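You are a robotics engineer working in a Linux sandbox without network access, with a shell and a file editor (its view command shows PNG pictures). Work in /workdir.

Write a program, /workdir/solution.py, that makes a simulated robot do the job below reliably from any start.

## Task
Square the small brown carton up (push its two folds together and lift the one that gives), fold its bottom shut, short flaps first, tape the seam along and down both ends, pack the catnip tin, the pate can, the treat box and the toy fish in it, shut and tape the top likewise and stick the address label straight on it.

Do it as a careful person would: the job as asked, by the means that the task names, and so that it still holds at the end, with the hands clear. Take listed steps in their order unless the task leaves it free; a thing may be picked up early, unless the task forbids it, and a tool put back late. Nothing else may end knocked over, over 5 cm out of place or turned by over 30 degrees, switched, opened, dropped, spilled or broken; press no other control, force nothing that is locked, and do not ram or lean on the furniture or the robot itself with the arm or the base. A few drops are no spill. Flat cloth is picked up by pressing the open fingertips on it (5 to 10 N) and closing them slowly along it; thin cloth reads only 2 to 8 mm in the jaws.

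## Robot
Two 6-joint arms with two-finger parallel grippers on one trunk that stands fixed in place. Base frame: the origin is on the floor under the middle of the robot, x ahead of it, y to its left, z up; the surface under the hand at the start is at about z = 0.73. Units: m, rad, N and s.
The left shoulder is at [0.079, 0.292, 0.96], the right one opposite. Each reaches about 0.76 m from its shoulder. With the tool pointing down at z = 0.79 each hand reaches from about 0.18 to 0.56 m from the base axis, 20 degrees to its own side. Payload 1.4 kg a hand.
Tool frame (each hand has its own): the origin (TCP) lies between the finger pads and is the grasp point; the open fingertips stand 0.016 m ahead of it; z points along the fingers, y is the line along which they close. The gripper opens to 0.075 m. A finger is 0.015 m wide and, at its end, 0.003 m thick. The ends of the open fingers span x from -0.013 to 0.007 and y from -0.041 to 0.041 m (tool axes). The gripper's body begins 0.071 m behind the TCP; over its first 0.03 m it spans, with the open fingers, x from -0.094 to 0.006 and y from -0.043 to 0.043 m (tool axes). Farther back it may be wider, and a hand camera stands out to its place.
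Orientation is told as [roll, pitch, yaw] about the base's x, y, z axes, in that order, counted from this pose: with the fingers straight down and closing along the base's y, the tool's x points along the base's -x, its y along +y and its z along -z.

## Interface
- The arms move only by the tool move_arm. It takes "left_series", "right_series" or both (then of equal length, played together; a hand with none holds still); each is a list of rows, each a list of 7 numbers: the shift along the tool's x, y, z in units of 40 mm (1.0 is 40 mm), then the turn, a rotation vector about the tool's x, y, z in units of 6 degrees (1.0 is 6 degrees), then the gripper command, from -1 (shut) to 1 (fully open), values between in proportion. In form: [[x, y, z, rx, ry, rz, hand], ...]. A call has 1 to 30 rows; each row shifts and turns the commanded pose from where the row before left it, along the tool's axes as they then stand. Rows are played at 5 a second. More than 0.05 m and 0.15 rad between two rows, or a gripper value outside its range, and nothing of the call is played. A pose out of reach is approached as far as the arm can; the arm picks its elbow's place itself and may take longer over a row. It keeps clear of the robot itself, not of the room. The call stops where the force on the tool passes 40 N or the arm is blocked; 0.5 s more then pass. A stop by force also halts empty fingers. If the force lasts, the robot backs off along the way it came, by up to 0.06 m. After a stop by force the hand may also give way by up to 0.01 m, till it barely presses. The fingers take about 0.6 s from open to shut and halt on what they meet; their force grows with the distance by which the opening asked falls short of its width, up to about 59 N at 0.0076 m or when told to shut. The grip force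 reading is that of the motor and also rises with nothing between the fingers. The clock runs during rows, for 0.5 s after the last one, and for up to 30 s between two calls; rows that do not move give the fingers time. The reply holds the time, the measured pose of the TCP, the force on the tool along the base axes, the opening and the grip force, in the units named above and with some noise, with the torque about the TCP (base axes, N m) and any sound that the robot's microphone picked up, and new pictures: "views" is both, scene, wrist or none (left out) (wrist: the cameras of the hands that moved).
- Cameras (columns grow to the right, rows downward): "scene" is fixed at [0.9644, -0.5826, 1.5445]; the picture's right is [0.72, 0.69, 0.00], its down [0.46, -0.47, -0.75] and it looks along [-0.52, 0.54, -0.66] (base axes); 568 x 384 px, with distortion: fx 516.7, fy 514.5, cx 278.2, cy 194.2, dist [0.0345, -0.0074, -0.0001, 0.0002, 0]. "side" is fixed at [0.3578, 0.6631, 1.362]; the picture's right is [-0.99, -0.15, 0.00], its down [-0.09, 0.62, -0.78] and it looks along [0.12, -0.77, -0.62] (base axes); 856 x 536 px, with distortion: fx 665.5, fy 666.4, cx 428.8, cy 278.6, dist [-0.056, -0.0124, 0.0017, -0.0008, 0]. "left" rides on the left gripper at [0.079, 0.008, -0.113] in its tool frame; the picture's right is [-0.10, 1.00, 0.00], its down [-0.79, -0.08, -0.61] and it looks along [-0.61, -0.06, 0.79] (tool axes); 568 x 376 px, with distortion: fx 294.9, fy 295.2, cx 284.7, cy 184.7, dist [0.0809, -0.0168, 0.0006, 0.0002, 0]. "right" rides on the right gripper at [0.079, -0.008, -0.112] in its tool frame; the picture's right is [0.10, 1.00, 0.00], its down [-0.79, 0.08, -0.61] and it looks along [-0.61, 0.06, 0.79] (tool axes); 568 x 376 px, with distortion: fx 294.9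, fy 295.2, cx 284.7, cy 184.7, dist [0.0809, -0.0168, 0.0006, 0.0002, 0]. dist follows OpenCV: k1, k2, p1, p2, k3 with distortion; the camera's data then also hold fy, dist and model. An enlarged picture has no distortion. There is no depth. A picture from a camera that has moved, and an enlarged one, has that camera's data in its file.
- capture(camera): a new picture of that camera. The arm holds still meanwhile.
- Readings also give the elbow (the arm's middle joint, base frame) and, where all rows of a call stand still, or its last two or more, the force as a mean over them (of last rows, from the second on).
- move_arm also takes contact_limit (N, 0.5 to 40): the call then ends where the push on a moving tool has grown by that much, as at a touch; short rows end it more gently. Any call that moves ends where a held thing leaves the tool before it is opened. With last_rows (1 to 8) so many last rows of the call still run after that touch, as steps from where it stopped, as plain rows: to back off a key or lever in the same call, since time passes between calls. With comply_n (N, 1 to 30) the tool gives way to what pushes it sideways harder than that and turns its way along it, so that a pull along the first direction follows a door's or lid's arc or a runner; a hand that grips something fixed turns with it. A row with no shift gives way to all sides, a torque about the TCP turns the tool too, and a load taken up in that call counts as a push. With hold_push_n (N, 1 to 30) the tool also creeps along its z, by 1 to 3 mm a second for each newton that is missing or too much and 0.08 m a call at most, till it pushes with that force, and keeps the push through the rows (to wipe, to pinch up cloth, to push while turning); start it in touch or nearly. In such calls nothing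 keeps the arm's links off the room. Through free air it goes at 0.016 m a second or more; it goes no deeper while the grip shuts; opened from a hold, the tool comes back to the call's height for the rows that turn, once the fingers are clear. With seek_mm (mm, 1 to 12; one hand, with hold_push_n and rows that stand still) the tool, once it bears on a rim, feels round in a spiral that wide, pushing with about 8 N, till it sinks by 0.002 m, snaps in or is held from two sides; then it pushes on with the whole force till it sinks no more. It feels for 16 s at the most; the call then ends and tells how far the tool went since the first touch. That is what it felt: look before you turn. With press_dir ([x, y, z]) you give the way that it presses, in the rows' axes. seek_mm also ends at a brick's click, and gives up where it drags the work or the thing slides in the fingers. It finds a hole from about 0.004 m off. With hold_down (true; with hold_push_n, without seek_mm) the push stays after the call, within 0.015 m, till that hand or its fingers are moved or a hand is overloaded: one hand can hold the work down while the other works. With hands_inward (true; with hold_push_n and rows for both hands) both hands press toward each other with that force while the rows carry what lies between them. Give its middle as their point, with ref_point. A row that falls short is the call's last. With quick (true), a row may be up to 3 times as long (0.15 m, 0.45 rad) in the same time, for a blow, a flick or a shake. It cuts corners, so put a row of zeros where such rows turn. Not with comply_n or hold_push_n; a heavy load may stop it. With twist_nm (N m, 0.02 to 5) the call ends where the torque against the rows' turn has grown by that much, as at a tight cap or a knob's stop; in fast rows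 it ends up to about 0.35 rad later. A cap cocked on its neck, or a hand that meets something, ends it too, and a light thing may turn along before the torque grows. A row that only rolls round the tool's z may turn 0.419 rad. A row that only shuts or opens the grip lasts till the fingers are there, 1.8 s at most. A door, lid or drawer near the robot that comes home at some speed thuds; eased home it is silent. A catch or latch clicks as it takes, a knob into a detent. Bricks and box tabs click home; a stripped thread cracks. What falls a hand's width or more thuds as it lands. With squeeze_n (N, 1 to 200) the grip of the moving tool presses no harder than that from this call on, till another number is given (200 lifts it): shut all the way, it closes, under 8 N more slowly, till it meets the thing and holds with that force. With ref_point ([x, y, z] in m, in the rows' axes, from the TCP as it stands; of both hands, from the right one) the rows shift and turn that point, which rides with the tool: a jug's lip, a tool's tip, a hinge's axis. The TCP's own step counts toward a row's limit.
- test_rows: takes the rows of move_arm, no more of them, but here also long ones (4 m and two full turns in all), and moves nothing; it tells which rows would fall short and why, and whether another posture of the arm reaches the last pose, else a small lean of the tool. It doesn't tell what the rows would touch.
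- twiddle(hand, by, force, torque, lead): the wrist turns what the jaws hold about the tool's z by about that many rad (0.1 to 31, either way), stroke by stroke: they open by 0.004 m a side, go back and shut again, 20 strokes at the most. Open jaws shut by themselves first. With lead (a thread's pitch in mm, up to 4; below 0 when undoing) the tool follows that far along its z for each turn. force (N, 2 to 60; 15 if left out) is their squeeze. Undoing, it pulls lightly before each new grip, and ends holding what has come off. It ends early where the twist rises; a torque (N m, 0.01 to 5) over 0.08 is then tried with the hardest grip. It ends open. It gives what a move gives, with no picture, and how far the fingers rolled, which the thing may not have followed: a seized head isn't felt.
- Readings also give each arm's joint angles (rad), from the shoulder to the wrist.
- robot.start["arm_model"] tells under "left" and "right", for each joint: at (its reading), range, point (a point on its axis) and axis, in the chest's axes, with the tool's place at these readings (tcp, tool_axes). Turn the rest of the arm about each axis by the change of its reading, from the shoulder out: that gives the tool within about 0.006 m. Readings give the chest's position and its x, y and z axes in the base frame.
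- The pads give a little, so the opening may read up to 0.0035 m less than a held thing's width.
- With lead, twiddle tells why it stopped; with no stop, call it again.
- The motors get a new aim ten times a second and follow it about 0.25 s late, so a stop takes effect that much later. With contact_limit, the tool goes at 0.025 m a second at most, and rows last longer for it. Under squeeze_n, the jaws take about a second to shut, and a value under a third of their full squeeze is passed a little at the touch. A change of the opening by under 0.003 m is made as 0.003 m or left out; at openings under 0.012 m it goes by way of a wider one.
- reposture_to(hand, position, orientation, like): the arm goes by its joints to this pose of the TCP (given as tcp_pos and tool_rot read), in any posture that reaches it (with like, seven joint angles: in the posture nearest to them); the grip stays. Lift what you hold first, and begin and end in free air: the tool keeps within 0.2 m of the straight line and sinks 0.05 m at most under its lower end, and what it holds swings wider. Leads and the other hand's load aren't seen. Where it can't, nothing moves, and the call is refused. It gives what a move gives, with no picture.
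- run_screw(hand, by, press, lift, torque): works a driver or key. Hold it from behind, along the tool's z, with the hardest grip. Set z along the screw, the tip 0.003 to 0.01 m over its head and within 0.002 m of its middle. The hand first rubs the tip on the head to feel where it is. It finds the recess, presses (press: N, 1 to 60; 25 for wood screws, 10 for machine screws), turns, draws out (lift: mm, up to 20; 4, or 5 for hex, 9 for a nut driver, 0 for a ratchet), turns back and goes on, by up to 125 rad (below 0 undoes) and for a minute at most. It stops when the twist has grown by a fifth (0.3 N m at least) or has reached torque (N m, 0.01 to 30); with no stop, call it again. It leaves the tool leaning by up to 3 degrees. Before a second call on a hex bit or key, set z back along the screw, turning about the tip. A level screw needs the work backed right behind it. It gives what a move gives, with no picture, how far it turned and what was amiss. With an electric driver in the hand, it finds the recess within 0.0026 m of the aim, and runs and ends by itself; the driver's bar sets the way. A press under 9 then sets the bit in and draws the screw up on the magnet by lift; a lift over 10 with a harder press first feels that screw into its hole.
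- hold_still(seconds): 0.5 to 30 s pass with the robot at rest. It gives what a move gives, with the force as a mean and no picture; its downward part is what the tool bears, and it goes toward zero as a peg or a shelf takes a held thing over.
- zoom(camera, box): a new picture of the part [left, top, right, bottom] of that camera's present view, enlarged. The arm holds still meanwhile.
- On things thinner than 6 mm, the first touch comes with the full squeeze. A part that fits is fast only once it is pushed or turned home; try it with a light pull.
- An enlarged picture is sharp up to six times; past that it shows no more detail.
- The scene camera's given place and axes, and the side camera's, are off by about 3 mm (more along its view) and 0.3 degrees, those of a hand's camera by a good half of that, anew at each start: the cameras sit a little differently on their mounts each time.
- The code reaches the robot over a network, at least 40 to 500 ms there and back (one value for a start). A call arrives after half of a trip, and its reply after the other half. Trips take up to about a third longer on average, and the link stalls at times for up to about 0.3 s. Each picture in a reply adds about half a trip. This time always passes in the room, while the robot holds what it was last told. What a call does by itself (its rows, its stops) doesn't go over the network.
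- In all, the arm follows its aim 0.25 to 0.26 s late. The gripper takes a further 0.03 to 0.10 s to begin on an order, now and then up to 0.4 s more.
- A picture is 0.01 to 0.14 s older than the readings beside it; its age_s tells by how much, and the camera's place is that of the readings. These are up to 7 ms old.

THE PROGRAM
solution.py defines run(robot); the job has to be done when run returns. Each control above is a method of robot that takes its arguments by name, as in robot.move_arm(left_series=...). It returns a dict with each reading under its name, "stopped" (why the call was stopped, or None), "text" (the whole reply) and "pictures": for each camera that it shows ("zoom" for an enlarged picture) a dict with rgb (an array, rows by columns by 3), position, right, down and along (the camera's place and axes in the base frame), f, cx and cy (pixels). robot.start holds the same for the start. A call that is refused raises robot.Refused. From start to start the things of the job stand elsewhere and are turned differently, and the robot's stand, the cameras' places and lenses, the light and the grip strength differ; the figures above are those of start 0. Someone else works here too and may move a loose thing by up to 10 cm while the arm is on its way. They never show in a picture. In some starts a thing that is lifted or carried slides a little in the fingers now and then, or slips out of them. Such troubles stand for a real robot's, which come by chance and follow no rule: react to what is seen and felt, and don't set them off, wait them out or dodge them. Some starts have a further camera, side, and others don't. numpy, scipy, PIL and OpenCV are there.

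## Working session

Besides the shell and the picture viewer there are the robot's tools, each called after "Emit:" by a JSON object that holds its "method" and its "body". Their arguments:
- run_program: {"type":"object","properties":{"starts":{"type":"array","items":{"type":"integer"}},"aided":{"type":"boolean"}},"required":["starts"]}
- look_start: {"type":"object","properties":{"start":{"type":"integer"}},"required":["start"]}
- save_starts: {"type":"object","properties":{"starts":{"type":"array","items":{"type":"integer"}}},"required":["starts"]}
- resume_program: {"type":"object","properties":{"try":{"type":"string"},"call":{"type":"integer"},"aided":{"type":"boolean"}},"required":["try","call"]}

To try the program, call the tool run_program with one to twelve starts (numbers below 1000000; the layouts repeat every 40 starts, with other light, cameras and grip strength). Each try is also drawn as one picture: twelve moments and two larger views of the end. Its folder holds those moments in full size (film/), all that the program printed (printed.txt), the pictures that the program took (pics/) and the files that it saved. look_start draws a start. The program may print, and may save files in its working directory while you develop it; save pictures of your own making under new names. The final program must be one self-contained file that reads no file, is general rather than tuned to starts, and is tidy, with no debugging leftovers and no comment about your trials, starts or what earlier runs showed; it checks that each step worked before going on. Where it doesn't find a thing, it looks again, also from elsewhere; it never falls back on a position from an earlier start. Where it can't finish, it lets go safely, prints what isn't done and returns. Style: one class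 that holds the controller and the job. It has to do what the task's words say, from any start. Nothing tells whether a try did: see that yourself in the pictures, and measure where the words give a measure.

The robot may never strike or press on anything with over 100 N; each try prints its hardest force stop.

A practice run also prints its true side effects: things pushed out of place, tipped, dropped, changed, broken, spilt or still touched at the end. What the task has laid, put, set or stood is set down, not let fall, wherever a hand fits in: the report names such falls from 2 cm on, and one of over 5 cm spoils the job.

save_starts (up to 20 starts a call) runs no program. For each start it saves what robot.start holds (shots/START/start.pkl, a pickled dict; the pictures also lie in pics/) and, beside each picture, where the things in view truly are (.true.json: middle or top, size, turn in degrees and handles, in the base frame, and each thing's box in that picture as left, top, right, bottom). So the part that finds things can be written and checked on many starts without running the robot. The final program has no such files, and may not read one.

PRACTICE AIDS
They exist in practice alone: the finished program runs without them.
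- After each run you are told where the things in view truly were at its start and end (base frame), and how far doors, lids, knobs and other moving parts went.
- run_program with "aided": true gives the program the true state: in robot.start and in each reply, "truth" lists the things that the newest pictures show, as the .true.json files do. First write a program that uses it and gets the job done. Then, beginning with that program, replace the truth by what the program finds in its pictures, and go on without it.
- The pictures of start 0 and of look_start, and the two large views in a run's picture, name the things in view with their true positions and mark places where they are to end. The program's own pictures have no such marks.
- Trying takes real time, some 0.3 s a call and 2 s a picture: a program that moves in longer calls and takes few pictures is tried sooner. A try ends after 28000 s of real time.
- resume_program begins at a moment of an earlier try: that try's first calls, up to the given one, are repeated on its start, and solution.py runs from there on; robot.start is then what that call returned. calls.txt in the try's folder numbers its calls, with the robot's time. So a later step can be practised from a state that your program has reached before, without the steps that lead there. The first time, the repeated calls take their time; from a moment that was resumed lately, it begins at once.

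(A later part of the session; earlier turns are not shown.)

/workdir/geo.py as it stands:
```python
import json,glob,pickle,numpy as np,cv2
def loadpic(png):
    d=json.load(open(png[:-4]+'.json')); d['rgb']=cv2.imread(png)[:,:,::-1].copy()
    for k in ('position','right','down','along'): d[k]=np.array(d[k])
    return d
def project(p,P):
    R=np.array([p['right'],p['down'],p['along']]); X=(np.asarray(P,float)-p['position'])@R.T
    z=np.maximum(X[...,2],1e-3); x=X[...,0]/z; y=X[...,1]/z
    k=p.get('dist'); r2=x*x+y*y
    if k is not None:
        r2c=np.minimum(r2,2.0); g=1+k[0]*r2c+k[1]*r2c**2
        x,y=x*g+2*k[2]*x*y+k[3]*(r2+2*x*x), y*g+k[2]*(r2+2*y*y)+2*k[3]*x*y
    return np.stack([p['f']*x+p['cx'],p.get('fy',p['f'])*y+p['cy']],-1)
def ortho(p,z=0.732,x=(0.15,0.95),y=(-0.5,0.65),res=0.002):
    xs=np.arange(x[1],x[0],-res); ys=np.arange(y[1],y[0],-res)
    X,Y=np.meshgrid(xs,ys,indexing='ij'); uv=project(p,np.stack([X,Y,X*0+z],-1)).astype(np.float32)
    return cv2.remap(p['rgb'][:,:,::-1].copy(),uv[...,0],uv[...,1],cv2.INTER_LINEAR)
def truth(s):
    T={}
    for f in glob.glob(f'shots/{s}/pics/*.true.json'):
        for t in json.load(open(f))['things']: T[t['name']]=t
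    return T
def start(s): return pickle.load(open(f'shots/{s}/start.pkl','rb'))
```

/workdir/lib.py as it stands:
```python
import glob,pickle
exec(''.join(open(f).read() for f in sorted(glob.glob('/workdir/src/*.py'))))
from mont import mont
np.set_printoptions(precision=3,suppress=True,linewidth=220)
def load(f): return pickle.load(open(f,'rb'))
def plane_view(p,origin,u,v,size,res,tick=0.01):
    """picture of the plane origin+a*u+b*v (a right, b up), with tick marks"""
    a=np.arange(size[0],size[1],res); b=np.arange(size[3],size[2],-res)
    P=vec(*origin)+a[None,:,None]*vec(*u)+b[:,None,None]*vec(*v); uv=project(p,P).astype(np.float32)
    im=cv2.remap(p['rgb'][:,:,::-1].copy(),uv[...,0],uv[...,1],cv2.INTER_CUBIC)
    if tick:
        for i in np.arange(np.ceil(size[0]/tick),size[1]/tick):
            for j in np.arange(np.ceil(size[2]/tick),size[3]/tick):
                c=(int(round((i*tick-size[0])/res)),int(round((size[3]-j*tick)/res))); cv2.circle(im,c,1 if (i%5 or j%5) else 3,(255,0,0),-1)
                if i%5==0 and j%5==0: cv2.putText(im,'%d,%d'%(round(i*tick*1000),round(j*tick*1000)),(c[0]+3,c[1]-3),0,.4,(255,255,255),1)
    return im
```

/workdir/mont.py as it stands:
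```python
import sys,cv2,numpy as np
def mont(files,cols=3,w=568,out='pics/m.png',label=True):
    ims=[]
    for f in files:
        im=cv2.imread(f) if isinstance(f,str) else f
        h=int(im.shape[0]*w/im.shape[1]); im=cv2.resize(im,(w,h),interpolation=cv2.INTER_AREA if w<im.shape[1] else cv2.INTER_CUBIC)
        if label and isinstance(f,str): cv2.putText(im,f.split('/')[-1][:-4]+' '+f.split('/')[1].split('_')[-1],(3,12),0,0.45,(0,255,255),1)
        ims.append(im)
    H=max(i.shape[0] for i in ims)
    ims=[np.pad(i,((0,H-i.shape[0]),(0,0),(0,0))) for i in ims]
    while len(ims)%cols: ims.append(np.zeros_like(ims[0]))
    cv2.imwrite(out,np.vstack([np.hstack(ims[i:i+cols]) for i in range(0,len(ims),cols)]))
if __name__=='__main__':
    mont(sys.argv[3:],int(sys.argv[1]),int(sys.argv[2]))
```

```bash
cd /workdir && cat src/50_control.py dev/devlib.py dev/steps.py dev/e8.py build.py mock.py show.sh
```

```text
class Packer:
    """The controller of both arms and the job that they do."""

    def __init__(self, robot):
        self.robot = robot
        self.reply = robot.start
        self.command = {h: read_pose(self.reply, h) for h in HANDS}
        self.goal = {h: joints_for(h, self.command[h]) for h in HANDS}
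        self.opening = {h: FULL_OPENING for h in HANDS}
        self.drift = {h: np.zeros(6) for h in HANDS}  # the way each joint last moved, -1 to 1
        self.trim = {h: np.zeros(6) for h in HANDS}
        self.load = {h: None for h in HANDS}  # weight held, and its place in the tool's frame
        self.push = {h: None for h in HANDS}  # force to exert, and its place in the tool's frame
        self.errors = {h: np.zeros(16) for h in HANDS}
        self.mount = {h: inverse(self.command[h]) @ stated_pose(self.reply["pictures"][h]) for h in HANDS}

    # ------------------------------------------------------------ where the hands are

    def effort(self, hand, q):
        """Joint torques for what the hand carries and pushes."""
        return sum((force @ jacobian(hand, q, point)[:3] for force, point in filter(None, (self.load[hand], self.push[hand]))),
                   np.zeros(6))

    def joints(self, hand):
        q = joints_for(hand, read_pose(self.reply, hand))
        return q - BACKLASH * self.drift[hand] - FLEX * self.effort(hand, q)

    def here(self, hand):
        """Where the tool truly is."""
        return true_pose(hand, self.joints(hand), self.errors[hand])

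    def aim(self, hand):
        """Where the tool was last sent."""
        return true_pose(hand, self.goal[hand], self.errors[hand])

    def solve(self, hand, T):
        return true_joints(hand, T, self.errors[hand])

    def margin(self, hand, *poses):
        """How far the joints keep from their limits in all of these poses."""
        errors = self.errors[hand]
        return min(joint_margin(joints_for(hand, shifted(T, -errors[6:9] - errors[12:15])) - errors[:6]) for T in poses)

    # ------------------------------------------------------------ moving

    def order(self, hand, q):
        """The pose to command so that the joints come to rest at q."""
        step = q - self.goal[hand]
        drift = np.clip(self.drift[hand] + step / 0.004, -1, 1)
        self.trim[hand] = self.trim[hand] * np.exp(-abs(step) / 0.3 - abs(drift - self.drift[hand]))
        self.goal[hand], self.drift[hand] = q, drift
        weight, effort = own_weight(hand, q), self.effort(hand, q)
        friction = FRICTION + FRICTION_PER_NM * abs(weight) + BACKLASH
        lead = SAG * weight + effort * (1 / STIFFNESS + FLEX) + 0.9 * friction * drift + self.trim[hand]
        return chain(hand, np.clip(q + lead, JOINT_LOW, JOINT_HIGH))[0]

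    def send(self, tracks, **options):
        """Play joint tracks of equal length, one entry a row."""
        rows = {h: [] for h in tracks}
        for entries in zip(*tracks.values()):
            orders = {h: self.order(h, q) for h, q in zip(tracks, entries)}
            parts = 1 + int(max(max(np.divide(apart(self.command[h], T), (0.048, 0.145))) for h, T in orders.items()))
            for hand, T in orders.items():
                begin = self.command[hand]
                for part in range(1, parts + 1):
                    reached = blend(begin, T, part / parts)
                    step = inverse(self.command[hand]) @ reached
                    grip = np.clip(2 * self.opening[hand] / FULL_OPENING - 1, -1, 1)
                    rows[hand].append(np.r_[step[:3, 3] / 0.04, rotvec(step[:3, :3]) / np.radians(6), grip].tolist())
                    self.command[hand] = reached
        for first in range(0, len(next(iter(rows.values()))), 30):
            series = {h + "_series": r[first:first + 30] for h, r in rows.items()}
            self.reply = self.robot.move_arm(**series, **options)
            if self.reply["stopped"]:
                self.take_up(tracks)
                return False
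        return True

    def take_up(self, hands):
        """Go on from where a stopped call has left the hands."""
        print("A move was stopped:", self.reply["stopped"])
        for hand in hands:
            self.drift[hand], self.trim[hand] = np.zeros(6), np.zeros(6)
            self.command[hand], self.goal[hand] = read_pose(self.reply, hand), self.joints(hand)

    def move(self, speed=0.12, **paths):
        """Take each named hand in straight lines through a pose or a list of poses, in step."""
        paths = {h: [self.aim(h)] + (p if isinstance(p, list) else [p]) for h, p in paths.items()}
        tracks = {h: [] for h in paths}
        for leg in range(len(next(iter(paths.values()))) - 1):
            length = max(max(np.multiply(apart(p[leg], p[leg + 1]), (1, 0.25))) for p in paths.values())
            count = max(1, int(np.ceil(length / (0.2 * speed) - 0.01)))
            for hand, p in paths.items():
                tracks[hand] += [self.solve(hand, blend(p[leg], p[leg + 1], (i + 1) / count)) for i in range(count)]
        return self.send(tracks)

    def turn_joints(self, **ends):
        count = 2 + int(max(np.max(abs(q - self.goal[h])) for h, q in ends.items()) / 0.1)
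        return self.send({h: np.linspace(self.goal[h], q, count + 1)[1:] for h, q in ends.items()})

    def swing(self, **targets):
        """Take each named hand to a pose by the straight way of its joints."""
        return self.turn_joints(**{h: self.solve(h, T) for h, T in targets.items()})

    def settle(self, *hands, point=TIP * Z, within=0.0015, tries=4):
        """Work off what friction has left between a point of each tool and its aim.

        Joints go on in their last direction where that will do, as turning one back is less exact.
        """
        scale = vec(1, 1, 1, 0.07, 0.07, 0.07)
        for _ in range(tries):
            late = []
            for hand in hands:
                here, aim, q = self.here(hand), self.aim(hand), self.joints(hand)
                error = scale * np.r_[apply(aim, point) - apply(here, point), rotvec(aim[:3, :3] @ here[:3, :3].T)]
                if np.linalg.norm(error) < within:
                    continue
                way = np.where(self.drift[hand] < 0, -1.0, 1.0)
                J = scale[:, None] * jacobian(hand, q, point) * way
                steps = nnls(np.vstack([np.c_[J, -J], np.diag([0.03] * 6 + [0.12] * 6)]), np.r_[error, np.zeros(12)])[0]
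                onward, back = np.minimum(steps[:6], 0.04), np.minimum(steps[6:], 0.04)
                turned = back > 0.0025
                self.trim[hand] = np.where(turned, q - self.goal[hand] - way * back, self.trim[hand] + way * onward)
                self.drift[hand] = np.where(turned, -way, np.where(onward > 0.001, way, self.drift[hand]))
                late.append(hand)
            if not late:
                return
            self.send({h: [self.goal[h]] for h in late})

    def grip(self, squeeze=200, **openings):
        """Set the jaws of each named hand and give them time."""
        self.opening.update(openings)
        self.send({h: [self.goal[h]] * 2 for h in openings}, squeeze_n=squeeze)

    # ------------------------------------------------------------ looking and calibrating

    def look(self, hand):
        """A picture of a hand's camera with its true pose."""
        self.send({hand: [self.goal[hand]]}, views="wrist")
        return dict(self.reply["pictures"][hand], pose=self.here(hand) @ self.mount[hand], camera=hand)

    def viewpoint(self, hand, eye, target):
        """An easy tool pose that has the camera at `eye` and `target` in view beyond the fingers."""
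        sight = unit(np.subtract(target, eye))
        poses = []
        for angle in np.arange(0, 2 * np.pi, 0.15):
            R = rot(angle * sight) @ tool(Z, sight, np.cross(sight, X + Z))[:3, :3] @ rot(0.35 * Y)
            poses.append(pose(eye - R @ self.mount[hand][:3, 3], R))
        return max(poses, key=lambda T: min(self.margin(hand, T), 0.25)
                   - 0.02 * np.linalg.norm(joints_for(hand, T) - self.goal[hand]))

    def calibrate(self):
        """Look over the bench from many postures and fit each arm's errors to the mat's grid."""
        self.opening = {h: 0.0 for h in HANDS}
        sights, pictures = {h: [] for h in HANDS}, []
        for left, right in zip(SURVEY, SURVEY[::-1] * vec(-1, 1, 1, 1, -1, -1)):
            self.turn_joints(left=left, right=right)
            for hand in HANDS:
                picture = self.look(hand)
                pictures.append((picture, hand, self.joints(hand)))
                found = pose_on_grid(picture, picture["pose"], self.here(hand)[:3, 3])
                if found:
                    sights[hand].append((self.joints(hand), *found))
        self.sights = sights  #dev
        if min(map(len, sights.values())) < 4:
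            raise Trouble("the mat's grid is not seen well enough to calibrate the arms")
        self.fit_arms(sights)
        return [dict(p, pose=true_pose(h, q, self.errors[h]) @ self.mount[h]) for p, h, q in pictures]

    def fit_arms(self, sights):
        slips = [(camera @ inverse(self.mount[h]) - chain(h, q)[0])[:2, 3] for h in HANDS for q, camera, _ in sights[h]]
        self.grid_shift = np.r_[np.angle(np.exp(2j * np.pi / GRID * np.array(slips)).sum(0)) * GRID / (2 * np.pi), 0]
        for hand in HANDS:
            self.errors[hand], self.mount[hand] = fit_arm(hand, sights[hand], self.mount[hand], self.grid_shift)
            self.note("calibration", hand, len(sights[hand]), (self.errors[hand] * 1000).round(), self.grid_shift, np.array([np.linalg.norm(wrap((true_pose(hand, q, self.errors[hand]) - c @ inverse(self.mount[hand]))[:3, 3], GRID)) * 1000 for q, c, _ in sights[hand]]).round(1))  #dev


import pickle, base64, zlib, traceback
np.set_printoptions(precision=3, suppress=True, linewidth=220)
OFF=vec(-.006,-.0045,0)
class Tap:
    """Counts calls, logs them, keeps the newest truth."""
    def __init__(s, robot): s.r=robot; s.start=robot.start; s.Refused=robot.Refused; s.n=0; s.truth={}; s.log=[]; s.owner=None; s.t=0
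    def __getattr__(s, name):
        def f(**k):
            r=getattr(s.r,name)(**k); s.n+=1; s.t=r.get('time',s.t)
            if r.get('pictures'):
                for t in r.get('truth') or []: s.truth[t['name']]=dict(t,call=s.n)
            o=s.owner
            if 'time' in r: s.log.append(dict(n=s.n,r={a:b for a,b in r.items() if a not in('pictures','truth')},cmd=dict(o.command),goal=dict(o.goal),drift=dict(o.drift),moved=[h for h in HANDS if h+'_series' in k]))
            odd=[l for l in r.get('text','').split('\n') if not l.startswith(('time','stops so far','left_','right_','chest','left joints allow','right joints allow')) and 'of its own' not in l and l.strip()]
            if odd and name!='capture': o.note('TEXT',' | '.join(odd)[:400])
            return r
        return f
class Dev(Packer):
    def __init__(s, robot):
        s.out=open('notes.txt','w'); tap=Tap(robot); tap.owner=s
        if STATE:
            s.__dict__.update(pickle.loads(zlib.decompress(base64.b64decode(STATE)))); s.robot=tap; tap.n=s.calls
        else: Packer.__init__(s,tap)
    def note(s,*a):
        print('[%d %.0fs]'%(s.robot.n,s.robot.t),*[round(float(x),4) if isinstance(x,float) else x for x in a],file=s.out,flush=True)
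    def mark(s,name):
        s.reply=s.robot.hold_still(seconds=0.5); s.calls=s.robot.n
        d={k:v for k,v in s.__dict__.items() if k not in('robot','out')}
        pickle.dump(d,open('ck_%s.pkl'%name,'wb')); s.note('MARK',name)
    def w(s,*p): return vec(*p)+np.round((s.grid_shift-OFF)/.05)*.05+OFF
    def snap(s,name,at=None,size=0.5,cams=('scene','side')):
        for c in cams:
            if at is None: p=s.robot.capture(camera=c)['pictures'][c]
            else:
                if not hasattr(s,'fixed'): s.fixed={}
                if c not in s.fixed:
                    p=s.robot.capture(camera=c)['pictures'][c]; s.fixed[c]=dict(p,pose=stated_pose(p),rgb=None,shape=p['rgb'].shape)
                p=s.fixed[c]; u,v=project(p,vec(*at)); H,W=p['shape'][:2]; r=min(W/2,p['f']*size/2/np.linalg.norm(p['pose'][:3,3]-at))
                u=np.clip(u,r,W-r); v=np.clip(v,r*H/W,H-r*H/W)
                p=s.robot.zoom(camera=c,box=[int(u-r),int(v-r*H/W),int(u+r),int(v+r*H/W)])['pictures']['zoom']
            cv2.imwrite('s%04d_%s_%s.jpg'%(s.robot.n,name,c),p['rgb'][:,:,::-1])
        s.tell(name,len(cams))
    def tell(s,name,back=2):
        T={k:t for k,t in s.robot.truth.items() if t['call']>s.robot.n-back}; o=[]
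        for k,t in sorted(T.items()):
            k=k.replace('small brown carton','').strip()
            if 'now' in t: o.append('%s=%.0f'%(''.join(x[0] for x in k.split()[:2]),t['now']))
            elif k in getattr(s,'watch',('','red tape gun')) or k not in('','red tape gun','inside','catnip tin','pate can','treat box','toy fish','address label','label feeder'): o.append('%s%s y%s t%s'%(k,t.get('centre'),t.get('yaw'),t.get('tilt')))
        s.note('SNAP',name,' '.join(o))
    def keep(s,name,p): pickle.dump(p,open('p_%s.pkl'%name,'wb')); return p
    def err(s,name,*hands):
        for h in hands:
            A,B=s.here(h),s.aim(h); s.note(name,h,'tip',apply(A,TIP*Z),'err mm',((apply(A,TIP*Z)-apply(B,TIP*Z))*1000).round(1),'deg',np.degrees(rotvec(A[:3,:3]@B[:3,:3].T)).round(1),'F',s.reply[h+'_contact_force'],'open',s.reply[h+'_opening'])
def run(robot):
    s=Dev(robot)
    try: experiment(s)
    except Exception: s.note(traceback.format_exc()); print(traceback.format_exc()[-600:])
    pickle.dump(s.robot.log,open('log.pkl','wb'))
def carton_truth(s,cams=('scene','side')):
    for c in cams: s.robot.capture(camera=c)
    T={k.replace('small brown carton','').strip():t for k,t in s.robot.truth.items() if t['call']>s.robot.n-len(cams)}
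    th=[t['now'] if k!='back wall' else 180-t['now'] for k,t in T.items() if k.endswith('wall')]; th=np.radians(th[0] if th else 90); c,n,t=np.cos(th),np.sin(th),.00175
    W=dict(front=vec(0,0,0),left=vec(.105-.075*c+t*n,.075*n+t*(1+c),0),right=vec(-.105-.075*c-t*n,.075*n+t*(1-c),0),back=vec(-.15*c,.15*n+2*t,0)); m=sum(W.values())/4; P=[];Q=[]
    for k,e in T.items():
        a=(k or 'front wall').split()
        if a[-1]=='wall': P.append(W[a[0]]-m); Q.append(e['centre'])
        if a[-1]=='flap': P.append(W[a[0]]-m+Z*(1 if a[1]=='top' else -1)*(.0507 if a[0] in('front','back') else .047)); Q.append(e['pivot'])
    P,Q=np.array(P),np.array(Q); R=Rotation.align_vectors(Q-Q.mean(0),P-P.mean(0))[0].as_matrix()
    return pose(s.w(*(Q.mean(0)-R@P.mean(0))),R),th
Dev.carton_truth=carton_truth
def square(s,A,B):
    u=unit(A-B); v=np.cross(u,Z)
    L2=lambda p,t:tool(p+.003*u-.002*Z,-u*np.sin(t)-Z*np.cos(t),u)@pose((.003,0,0))
    R2=lambda p,t:tool(p-.008*u,u*np.sin(t)-Z*np.cos(t),-v)
    def force(f,d=u): s.push={LEFT:(-f*(d@u)*u-(1+f/8)*Z,TIP*Z),RIGHT:(f*d,.008*Z)}
    s.opening={LEFT:0,RIGHT:.06}; TL=L2(A,.6); T=R2(B,.3)
    s.swing(left=shifted(TL,.015*u+.07*Z),right=shifted(T,-.015*u+.07*Z))
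    s.move(left=shifted(TL,.012*u+.008*Z),right=shifted(T,-.012*u+.005*Z)); s.settle(*HANDS)
    s.move(.03,left=[shifted(TL,.01*u),TL],right=[shifted(T,-.01*u),T])
    for f in (4,8,16,22,27):
        force(f); s.send({h:[s.goal[h]]*2 for h in HANDS})
        if f==8: s.move(.03,right=shifted(T,.015*Z))
    def at(a,f,back=0):
        t=np.radians(a); PA=A-.7*u*.15*(1-np.cos(min(t,1.57))); PB=PA-(.21+.15*np.cos(t))*u+.15*np.sin(t)*Z; force(f,unit(PA-PB))
        s.move(.05,left=L2(PA+back*u,max(.6,t-1.0)),right=R2(PB-(.006+a*.0001)*Z-back*u,.3-min(a,90)/90*.15))
    for a,f in ((10,26),(16,20),(22,16),(30,13),(45,10),(60,7),(75,5),(90,4),(108,3)): at(a,f)
    at(90,0,.012); s.push={LEFT:None,RIGHT:None}
    s.move(left=shifted(s.aim(LEFT),.01*u+.06*Z),right=shifted(s.aim(RIGHT),-.03*u))
def clamp_pose(c,u,h,p,gap,beta=.9):
    n=-SIGN[h]*u; a=np.cross(u,Z)*np.sin(p)+Z*np.cos(p)
    return tool(c-n*(.1085+gap),n*np.sin(beta)+a*np.cos(beta),np.cross(a,n))
def tumble(s,K,p0,p1,off,end):
    u=unit(K[:3,0]*[1,1,0]); u=u*np.sign(u[1]); c=K[:3,3]; s.opening={h:.05 for h in HANDS}
    G={h:clamp_pose(c+off,u,h,p0,.003) for h in HANDS}
    s.move(**{h:[shifted(G[h],SIGN[h]*u*.04+.04*Z),shifted(G[h],SIGN[h]*u*.012)] for h in HANDS}); s.settle(*HANDS)
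    s.move(.03,**G); s.push={h:(-SIGN[h]*u*5,TIP*Z) for h in HANDS}; s.send({h:[s.goal[h]]*2 for h in HANDS}); s.err('clamp',*HANDS)
    top=max(c[2],end[2])+.03
    M=[pose((0,0,.03))]+[pose(np.r_[(c+t*(end-c))[:2],MAT+.165],rot(u*(p1-p0)*t))@pose(-c) for t in np.linspace(0.1,.9,5)]+[pose(end+z*Z,rot(u*(p1-p0)))@pose(-c) for z in (.02,.002)]
    s.move(.06,**{h:[m@G[h] for m in M[:4]] for h in HANDS}); s.snap('mid',c+.05*Z,.6,('scene',))
    s.move(.06,**{h:[m@G[h] for m in M[4:]] for h in HANDS}); s.err('set',*HANDS); s.snap('set',c+.05*Z,.6,('scene',))
    s.push={h:None for h in HANDS}; s.move(.05,**{h:shifted(s.aim(h),SIGN[h]*u*.025) for h in HANDS})
def experiment(s):
    s.watch=('',); D=np.radians
    # turn the gun, clear two items
    G=pose(s.w(.43,.324,.757),rot(.035*Z)@DOWN); s.opening={LEFT:.06,RIGHT:.075}
    s.swing(left=shifted(G,.12*Z),right=pose(s.w(.4,-.2,.9),DOWN))
    for p,yaw,to in (((.368,-.196,.753),0,(.33,-.4,.752)),((.448,-.195,.753),.05,(.43,-.42,.752))):
        T=pose(s.w(*p),rot(yaw*Z)@DOWN); U=pose(s.w(*to),T[:3,:3])
        s.move(right=shifted(T,.06*Z)); s.settle(RIGHT); s.move(.05,right=T); s.grip(10,right=0); s.move(right=[shifted(T,.06*Z),shifted(U,.06*Z),U]); s.grip(right=.075); s.move(right=shifted(U,.1*Z))
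    s.move(left=shifted(G,.05*Z)); s.settle(LEFT); s.move(.05,left=G); s.grip(left=0)
    s.load[LEFT]=(4*Z,vec(-.07,0,0)); c=s.w(.525,.355,0)
    M=[pose(c+t*vec(-.14,0,0)+z*Z,rot(-t*1.57*Z))@pose(-c) for t,z in ((0,.02),(.33,.02),(.66,.02),(1,.02),(1,.001))]
    s.move(.08,left=[m@G for m in M]); s.load[LEFT]=None; s.grip(left=.06); s.move(left=shifted(s.aim(LEFT),.1*Z))
    s.watch=('','red tape gun'); s.snap('gun',(.45,.25,.76),.6,('scene',))
"""build.py [experiment.py [checkpoint.pkl]]: no argument builds the final program."""
import sys,glob,base64,zlib,pickle
src=''.join(open(f).read() for f in sorted(glob.glob('/workdir/src/*.py')))
if len(sys.argv)==1:
    src=''.join(l for l in src.splitlines(True) if not l.rstrip().endswith('#dev'))
else:
    st=''
    if len(sys.argv)>2:
        b=open(sys.argv[2],'rb').read(); st=base64.b64encode(zlib.compress(b)).decode(); print('resume at call',pickle.loads(b)['calls'])
    src+=open('/workdir/dev/devlib.py').read()+open('/workdir/dev/steps.py').read()+open(sys.argv[1]).read()+'\nSTATE=%r\n'%st
open('/workdir/solution.py','w').write(src); compile(src,'solution.py','exec')
"""Kinematic stand-in for smoke tests: python3 mock.py [start]"""
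import sys,os,runpy,copy
from kin import *
import geo
class Mock:
    class Refused(Exception): pass
    def __init__(s,n):
        s.start=geo.start(n); s.truth=list(geo.truth(n).values()); s.start['truth']=s.truth
        s.T={h:read_pose(s.start,h) for h in SIDES}; s.g={h:1 for h in SIDES}; s.t=0; s.n=0
    def reply(s,pics=()):
        s.n+=1
        r={'stopped':None,'text':'','time':s.t,'truth':s.truth,'pictures':{c:dict(s.start['pictures'][c if c!='zoom' else 'scene']) for c in pics}}
        for h in SIDES:
            T=s.T[h]; q=ik(h,T); g=SIGN[h]
            r.update({h+'_tcp_pos':T[:3,3].tolist(),h+'_tool_rot':Rotation.from_matrix(T[:3,:3]@DOWN).as_euler('xyz').tolist(),h+'_contact_force':[0,0,0],h+'_torque':[0,0,0],h+'_opening':(s.g[h]+1)*.0375,h+'_grasp_force':0,h+'_joint angles':[-g*q[0],q[1],0,q[2],q[3],np.pi/2+g*q[4],-g*q[5]]})
        return r
    def move_arm(s,left_series=None,right_series=None,views=None,**k):
        if left_series and right_series: assert len(left_series)==len(right_series)
        for h,S in zip(SIDES,(left_series,right_series)):
            if S is None: continue
            assert 1<=len(S)<=30; worst=9
            for r in S:
                r=np.array(r); m=3 if k.get('quick') else 1
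                assert np.linalg.norm(r[:3])*.04<=.05*m and np.linalg.norm(r[3:6])*np.radians(6)<=.15*m and abs(r[6])<=1,r
                s.T[h]=s.T[h]@pose(r[:3]*.04,rot(r[3:6]*np.radians(6))); s.g[h]=r[6]
                q=ik(h,s.T[h])
                if margin(q)<worst: worst,wq,wp=margin(q),q,s.T[h][:3,3]
            if worst<0: print('  mock: call',s.n+1,h,'out of range',wq.round(2),wp.round(3))
        s.t+=len(left_series or right_series)*.2+.7
        return s.reply([h for h,S in zip(SIDES,(left_series,right_series)) if S and views in('wrist','both')]+(['scene'] if views in('scene','both') else []))
    def reposture_to(s,hand,position,orientation,**k): s.T[hand]=pose(position,Rotation.from_euler("xyz",orientation).as_matrix()@DOWN); return s.reply()
    def hold_still(s,seconds): s.t+=seconds; return s.reply()
    def capture(s,camera): return {'pictures':s.reply([camera])['pictures'],'truth':s.truth}
    def zoom(s,camera,box): return {'pictures':s.reply(['zoom'])['pictures'],'truth':s.truth}
if __name__=='__main__':
    m=Mock(int(sys.argv[1]) if len(sys.argv)>1 else 0); os.makedirs('/tmp/mock',exist_ok=True); os.chdir('/tmp/mock')
    G=runpy.run_path('/workdir/solution.py'); G.get('Packer',Mock).fit_arms=lambda s,x: setattr(s,'grid_shift',np.zeros(3))
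    if G.get('STATE'): m.T=G['pickle'].loads(G['zlib'].decompress(G['base64'].b64decode(G['STATE'])))['command']
    G['run'](m); print('mock ok',m.n,'calls',round(m.t),'s')
# show.sh [cols width pattern]: notes and montage of the newest run
d=$(sh last.sh); echo $d; cut -c1-220 $d/notes.txt | sed 's/red tape gun\[0.489, 0.344, 0.761\] y2.0 t0//'; python3 mont.py ${1:-4} ${2:-400} $d/s[0-9]*${3:-}.jpg
```

View /workdir/start0/pics/000_scene.png

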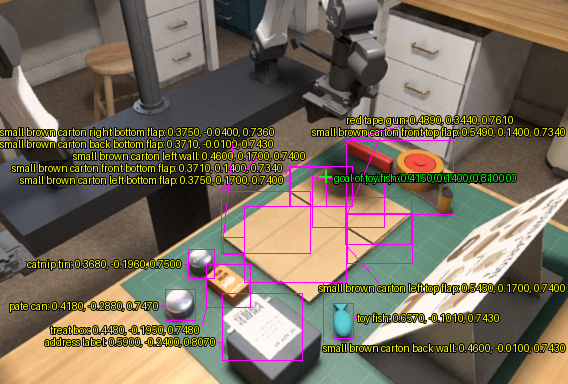

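```bash
cd /workdir && ls pics runs && cat dev/e6.py dev/search1.py dev/search2.py && python3 -c "
import geo,json
for k,t in geo.truth(0).items(): print(json.dumps(t)[:420])
"
```

```text
pics:
m.png

runs:
003_start0
004_start0
005_start0
005_start27
006_start0
006_start13
007_start0
008_start0
009_start0
010_start0
011_start0
012_start0
013_start0
014_start0
015_start0
016_start0
017_start0
def experiment(s):
    A=s.w(.46,.245,MAT); B=s.w(.46,-.115,MAT); s.watch=('',)
    L2=lambda p,t:tool(p+vec(0,.003,-.002),(0,-np.sin(t),-np.cos(t)),Y)@pose((.003,0,0))
    R2=lambda p,t:tool(p-.008*Y,(0,np.sin(t),-np.cos(t)),-X)
    def force(f,d=Y): s.push={LEFT:(-f*d[1]*Y-(1+f/8)*Z,TIP*Z),RIGHT:(f*d,.008*Z)}
    s.opening={LEFT:0,RIGHT:.06}; TL=L2(A,.5); T=R2(B,.3)
    s.swing(left=shifted(TL,vec(0,.015,.07)),right=shifted(T,vec(0,-.015,.07)))
    s.move(left=shifted(TL,vec(0,.012,.008)),right=shifted(T,vec(0,-.012,.005))); s.settle(*HANDS)
    s.move(.03,left=[shifted(TL,.01*Y),TL],right=[shifted(T,-.01*Y),T])
    for f in (4,8,12,16,20,24,28,31):
        force(f); s.send({h:[s.goal[h]]*2 for h in HANDS})
        if f==8: s.move(.03,right=shifted(T,.015*Z))
    def at(a,f,back=0):
        t=np.radians(a); PA=A-.8*Y*.15*(1-np.cos(min(t,1.57))); PB=PA+vec(0,-.21-.15*np.cos(t),.15*np.sin(t)); force(f,unit(PA-PB))
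        s.move(.04,left=L2(PA,max(.5,t-1.0)),right=R2(PB-(.006+a*.0001)*Z-back*Y,.3-min(a,90)/90*.15))
    for a,f in ((10,28),(13,24),(16,20),(22,16),(30,13),(45,10),(60,7),(75,5),(90,4)):
        at(a,f); s.snap('a%d'%a,(.46,.05,.8),.6,('scene',)); s.err('',RIGHT)
        if apart(s.here(RIGHT),s.aim(RIGHT))[0]>.04: return
    s.mark('square')
    for top in (90,105,120):
        if top>90: at(90,3); at(top,3); s.snap('a%d'%top,(.46,.05,.8),.6,('scene',)); s.err('',*HANDS)
        at(top-15,0,.005); at(top-35,0,.015); s.snap('free',(.46,.05,.8),.6,('scene',))
    s.robot.hold_still(seconds=20); s.snap('later',(.46,.05,.8),.6,('scene',))
import sys; sys.path.insert(0,'/workdir')
from lib import *
ROLLER=vec(.238,-.033,0)
def gun_pose(C,psi,s,h,tau):
    d=heading(psi); gx=-(Z*np.cos(tau)+d*np.sin(tau)); gy=-(d*np.cos(tau)-Z*np.sin(tau)); R=np.stack([gx,gy,np.cross(gx,gy)],1)
    return pose(C+s*d+h*Z-R@ROLLER,R)
def grip(g,x=.02): return pose((x,0,-.004),rot(-g*Y)@DOWN)
D=np.radians
def path(t1): return [(-.119,-.05,D(t1)),(-.119,0,D(t1+5)),(-.08,.012,D(t1+10)),(.0,.012,D(50)),(.105,.012,D(60)),(.119,-.075,D(60)),(.119,-.075,D(28))]
if __name__=='__main__':
  for g in (25,35,45):
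    print('gamma',g,'pick',[round(joint_margin(joints_for(LEFT,pose((x,.33,.761))@grip(D(g)))),2) for x in (.28,.32,.4,.5)])
    for psi in (90,105,120,135,150,165,180):
        o=''
        for x,y in ((.38,0),(.38,.15),(.45,.05),(.52,0),(.52,.15)):
            o+=' | '
            for top in (.835,.91):
                Q=np.array([joints_for(LEFT,gun_pose(vec(x,y,top),D(psi),*p)@grip(D(g))) for p in path(0)]); M=np.minimum(Q-JOINT_LOW,JOINT_HIGH-Q); i,j=np.unravel_index(M.argmin(),M.shape); o+='%5.2f p%dj%d '%(M.min(),i,j)
        print(psi,o)
import sys; sys.path.insert(0,'/workdir')
from dev.search1 import *
def dense(P): 
    P=np.array(P); return np.vstack([np.linspace(a,b,2,endpoint=False) for a,b in zip(P,P[1:])]+[P[-1:]])
P=dense(path(0))
def score(h,G,C,psi):
    Q=np.array([joints_for(h,gun_pose(C,D(psi),*p)@G) for p in P]); return np.minimum(Q-JOINT_LOW,JOINT_HIGH-Q).min()
for h in HANDS:
  for name,pre,flip,gs in (('nat',0,0,(-30,0,20,45,70,90,135,180)),('flip',0,1,(-20,0,20,45,70,90,135)),('side',90,0,(0,45,90,135,180)),('sideflip',90,1,(0,45,90,135,180))):
    for g in gs:
        G=pose((.02,0,0),rot(D(pre)*X)@rot(-D(g)*Y)@DOWN@rot(flip*np.pi*Z)); o=''; best=-9
        for C in ((.38,.0,.835),(.45,.1,.835),(.38,.0,.91),(.45,.1,.91)):
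            S=np.array([score(h,G,vec(*C),psi) for psi in range(0,360,15)]); o+=' | %5.2f @%3d n%d'%(S.max(),15*S.argmax(),(S>.05).sum()); best=max(best,S.max())
        if best>-.1: print(h,name,g,o)
{"name": "small brown carton", "centre": [0.46, 0.14, 0.734], "size": [0.21, 0.101, 0.004], "yaw": -90.0, "tilt": 0, "foot_top_z": [0.732, 0.735], "box": [211, 106, 345, 182]}
{"name": "catnip tin", "centre": [0.368, -0.196, 0.75], "size": [0.048, 0.047, 0.036], "yaw": 91.0, "tilt": 0, "foot_top_z": [0.732, 0.768]}
{"name": "small brown carton inside", "top": [0.415, 0.14, 0.81], "size": [0.198, 0.138], "yaw": -90.0}
{"name": "pate can", "centre": [0.418, -0.288, 0.747], "size": [0.053, 0.052, 0.03], "yaw": -147.0, "tilt": 0, "foot_top_z": [0.732, 0.762]}
{"name": "treat box", "centre": [0.448, -0.195, 0.748], "size": [0.045, 0.075, 0.032], "yaw": -87.0, "tilt": 0, "foot_top_z": [0.732, 0.764], "box": [-14, 155, 13, 206]}
{"name": "toy fish", "centre": [0.657, -0.101, 0.743], "size": [0.074, 0.034, 0.022], "yaw": -46.0, "tilt": 0, "foot_top_z": [0.732, 0.754]}
{"name": "address label", "centre": [0.59, -0.24, 0.807], "size": [0.076, 0.114, 0.0], "yaw": -90.0, "tilt": 0, "foot_top_z": [0.806, 0.808], "box": [-16, 292, 17, 329]}
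{"name": "small brown carton left bottom flap", "centre": [0.375, 0.17, 0.74], "handles": [[0.345, 0.146, 0.741]], "moves": "turns", "axis": [0.0, -1.0, 0.03], "pivot": [0.413, 0.17, 0.74], "now": 0.0, "shut_open": [90.0, 0.0], "box": [201, 36, 346, 124]}
{"name": "small brown carton front bottom flap", "centre": [0.371, 0.14, 0.734], "handles": [[0.341, 0.174, 0.734]], "moves": "turns", "axis": [0.0, 1.0, 0.0], "pivot": [0.409, 0.14, 0.734], "now": 0.0, "shut_open": [90.0, 0.0], "box": [141, 30, 345, 119]}
{"name": "small brown carton left wall", "centre": [0.46, 0.17, 0.74], "moves": "turns", "axis": [-1.0, 0.0, 0.0], "pivot": [0.46, 0.095, 0.741], "now": 2.0, "shut_open": [90.0, 0.0], "box": [214, 110, 346, 193]}
{"name": "small brown carton back bottom flap", "centre": [0.371, -0.01, 0.743], "handles": [[0.341, -0.044, 0.743]], "moves": "turns", "axis": [0.0, -1.0, 0.0], "pivot": [0.409, -0.01, 0.743], "now": 0.0, "shut_open": [90.0, 0.0], "box": [-16, 40, 211, 136]}
{"name": "small brown carton left top flap", "centre": [0.545, 0.17, 0.74], "handles": [[0.575, 0.17, 0.74]], "moves": "turns", "axis": [0.0, 1.0, -0.03], "pivot": [0.507, 0.17, 0.74], "now": 0.0, "shut_open": [90.0, 0.0], "box": [231, 181, 340, 236]}
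{"name": "small brown carton front top flap", "centre": [0.549, 0.14, 0.734], "handles": [[0.579, 0.14, 0.734]], "moves": "turns", "axis": [0.0, -1.0, 0.0], "pivot": [0.511, 0.14, 0.734], "now": 0.0, "shut_open": [90.0, 0.0], "box": [228, 193, 240, 233]}
{"name": "small brown carton back wall", "centre": [0.46, -0.01, 0.743], "moves": "turns", "axis": [-1.0, 0.0, 0.0], "pivot": [0.46, -0.115, 0.741], "now": 178.0, "shut_open": [90.0, 0.0], "box": [18, 117, 231, 209]}
{"name": "small brown carton right bottom flap", "centre": [0.375, -0.04, 0.736], "handles": [[0.345, -0.016, 0.736]], "moves": "turns", "axis": [0.0, 1.0, -0.03], "pivot": [0.413, -0.04, 0.736], "now": -0.0, "shut_open": [90.0, 0.0]}
{"name": "red tape gun", "centre": [0.489, 0.344, 0.761], "size": [0.307, 0.125, 0.058], "yaw": 2.0, "tilt": 0, "foot_top_z": [0.732, 0.79], "handles": [[0.396, 0.323, 0.761]], "box": [367, 24, 496, 267]}
```

```bash
cd /workdir && for d in runs/003_start0 runs/004_start0 runs/010_start0 runs/013_start0; do echo $d; ls $d $d/pics | tr '\n' ' ' | cut -c1-900; echo; done
```

```text
runs/003_start0
runs/003_start0: calls.txt film film.png pics printed.txt solution.py  runs/003_start0/pics: 000_left.json 000_left.png 000_right.json 000_right.png 000_scene.json 000_scene.png 000_side.json 000_side.png 001_zoom.json 001_zoom.png 002_zoom.json 002_zoom.png 003_zoom.json 003_zoom.png 004_zoom.json 004_zoom.png 005_zoom.json 005_zoom.png 006_zoom.json 006_zoom.png 007_zoom.json 007_zoom.png 

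runs/004_start0
runs/004_start0: calls.txt film film.png pics printed.txt solution.py  runs/004_start0/pics: 000_left.json 000_left.png 000_right.json 000_right.png 000_scene.json 000_scene.png 000_side.json 000_side.png 001_zoom.json 001_zoom.png 002_zoom.json 002_zoom.png 003_zoom.json 003_zoom.png 004_zoom.json 004_zoom.png 

runs/010_start0
runs/010_start0: calls.txt ck_square.pkl film film.png log.pkl notes.txt pics printed.txt s0049_touch_scene.jpg s0051_touch_side.jpg s0056_pushed_scene.jpg s0057_pushed_side.jpg s0059_a10_scene.jpg s0061_a20_scene.jpg s0063_a35_scene.jpg s0065_a50_scene.jpg s0067_a70_scene.jpg s0069_a90_scene.jpg s0072_free_scene.jpg s0074_later_scene.jpg solution.py  runs/010_start0/pics: 060_scene.json 060_scene.png 061_zoom.json 061_zoom.png 062_side.json 062_side.png 063_zoom.json 063_zoom.png 068_zoom.json 068_zoom.png 070_zoom.json 070_zoom.png 072_zoom.json 072_zoom.png 074_zoom.json 074_zoom.png 076_zoom.json 076_zoom.png 079_zoom.json 079_zoom.png 081_zoom.json 081_zoom.png 083_zoom.json 083_zoom.png 087_zoom.json 087_zoom.png 090_zoom.json 090_zoom.png 

runs/013_start0
runs/013_start0: calls.txt ck_lab.pkl film film.png log.pkl notes.txt pics printed.txt s0069_lifted_scene.jpg s0075_down_scene.jpg s0099_ramp32_scene.jpg s0118_vert32_scene.jpg solution.py  runs/013_start0/pics: 087_scene.json 087_scene.png 088_zoom.json 088_zoom.png 095_zoom.json 095_zoom.png 122_zoom.json 122_zoom.png 143_zoom.json 143_zoom.png 
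```

```bash
cd /workdir && python3 mont.py 3 560 runs/004_start0/pics/00[1-4]_zoom.png runs/003_start0/pics/00[1-7]_zoom.png
```

```text
(no output)
```

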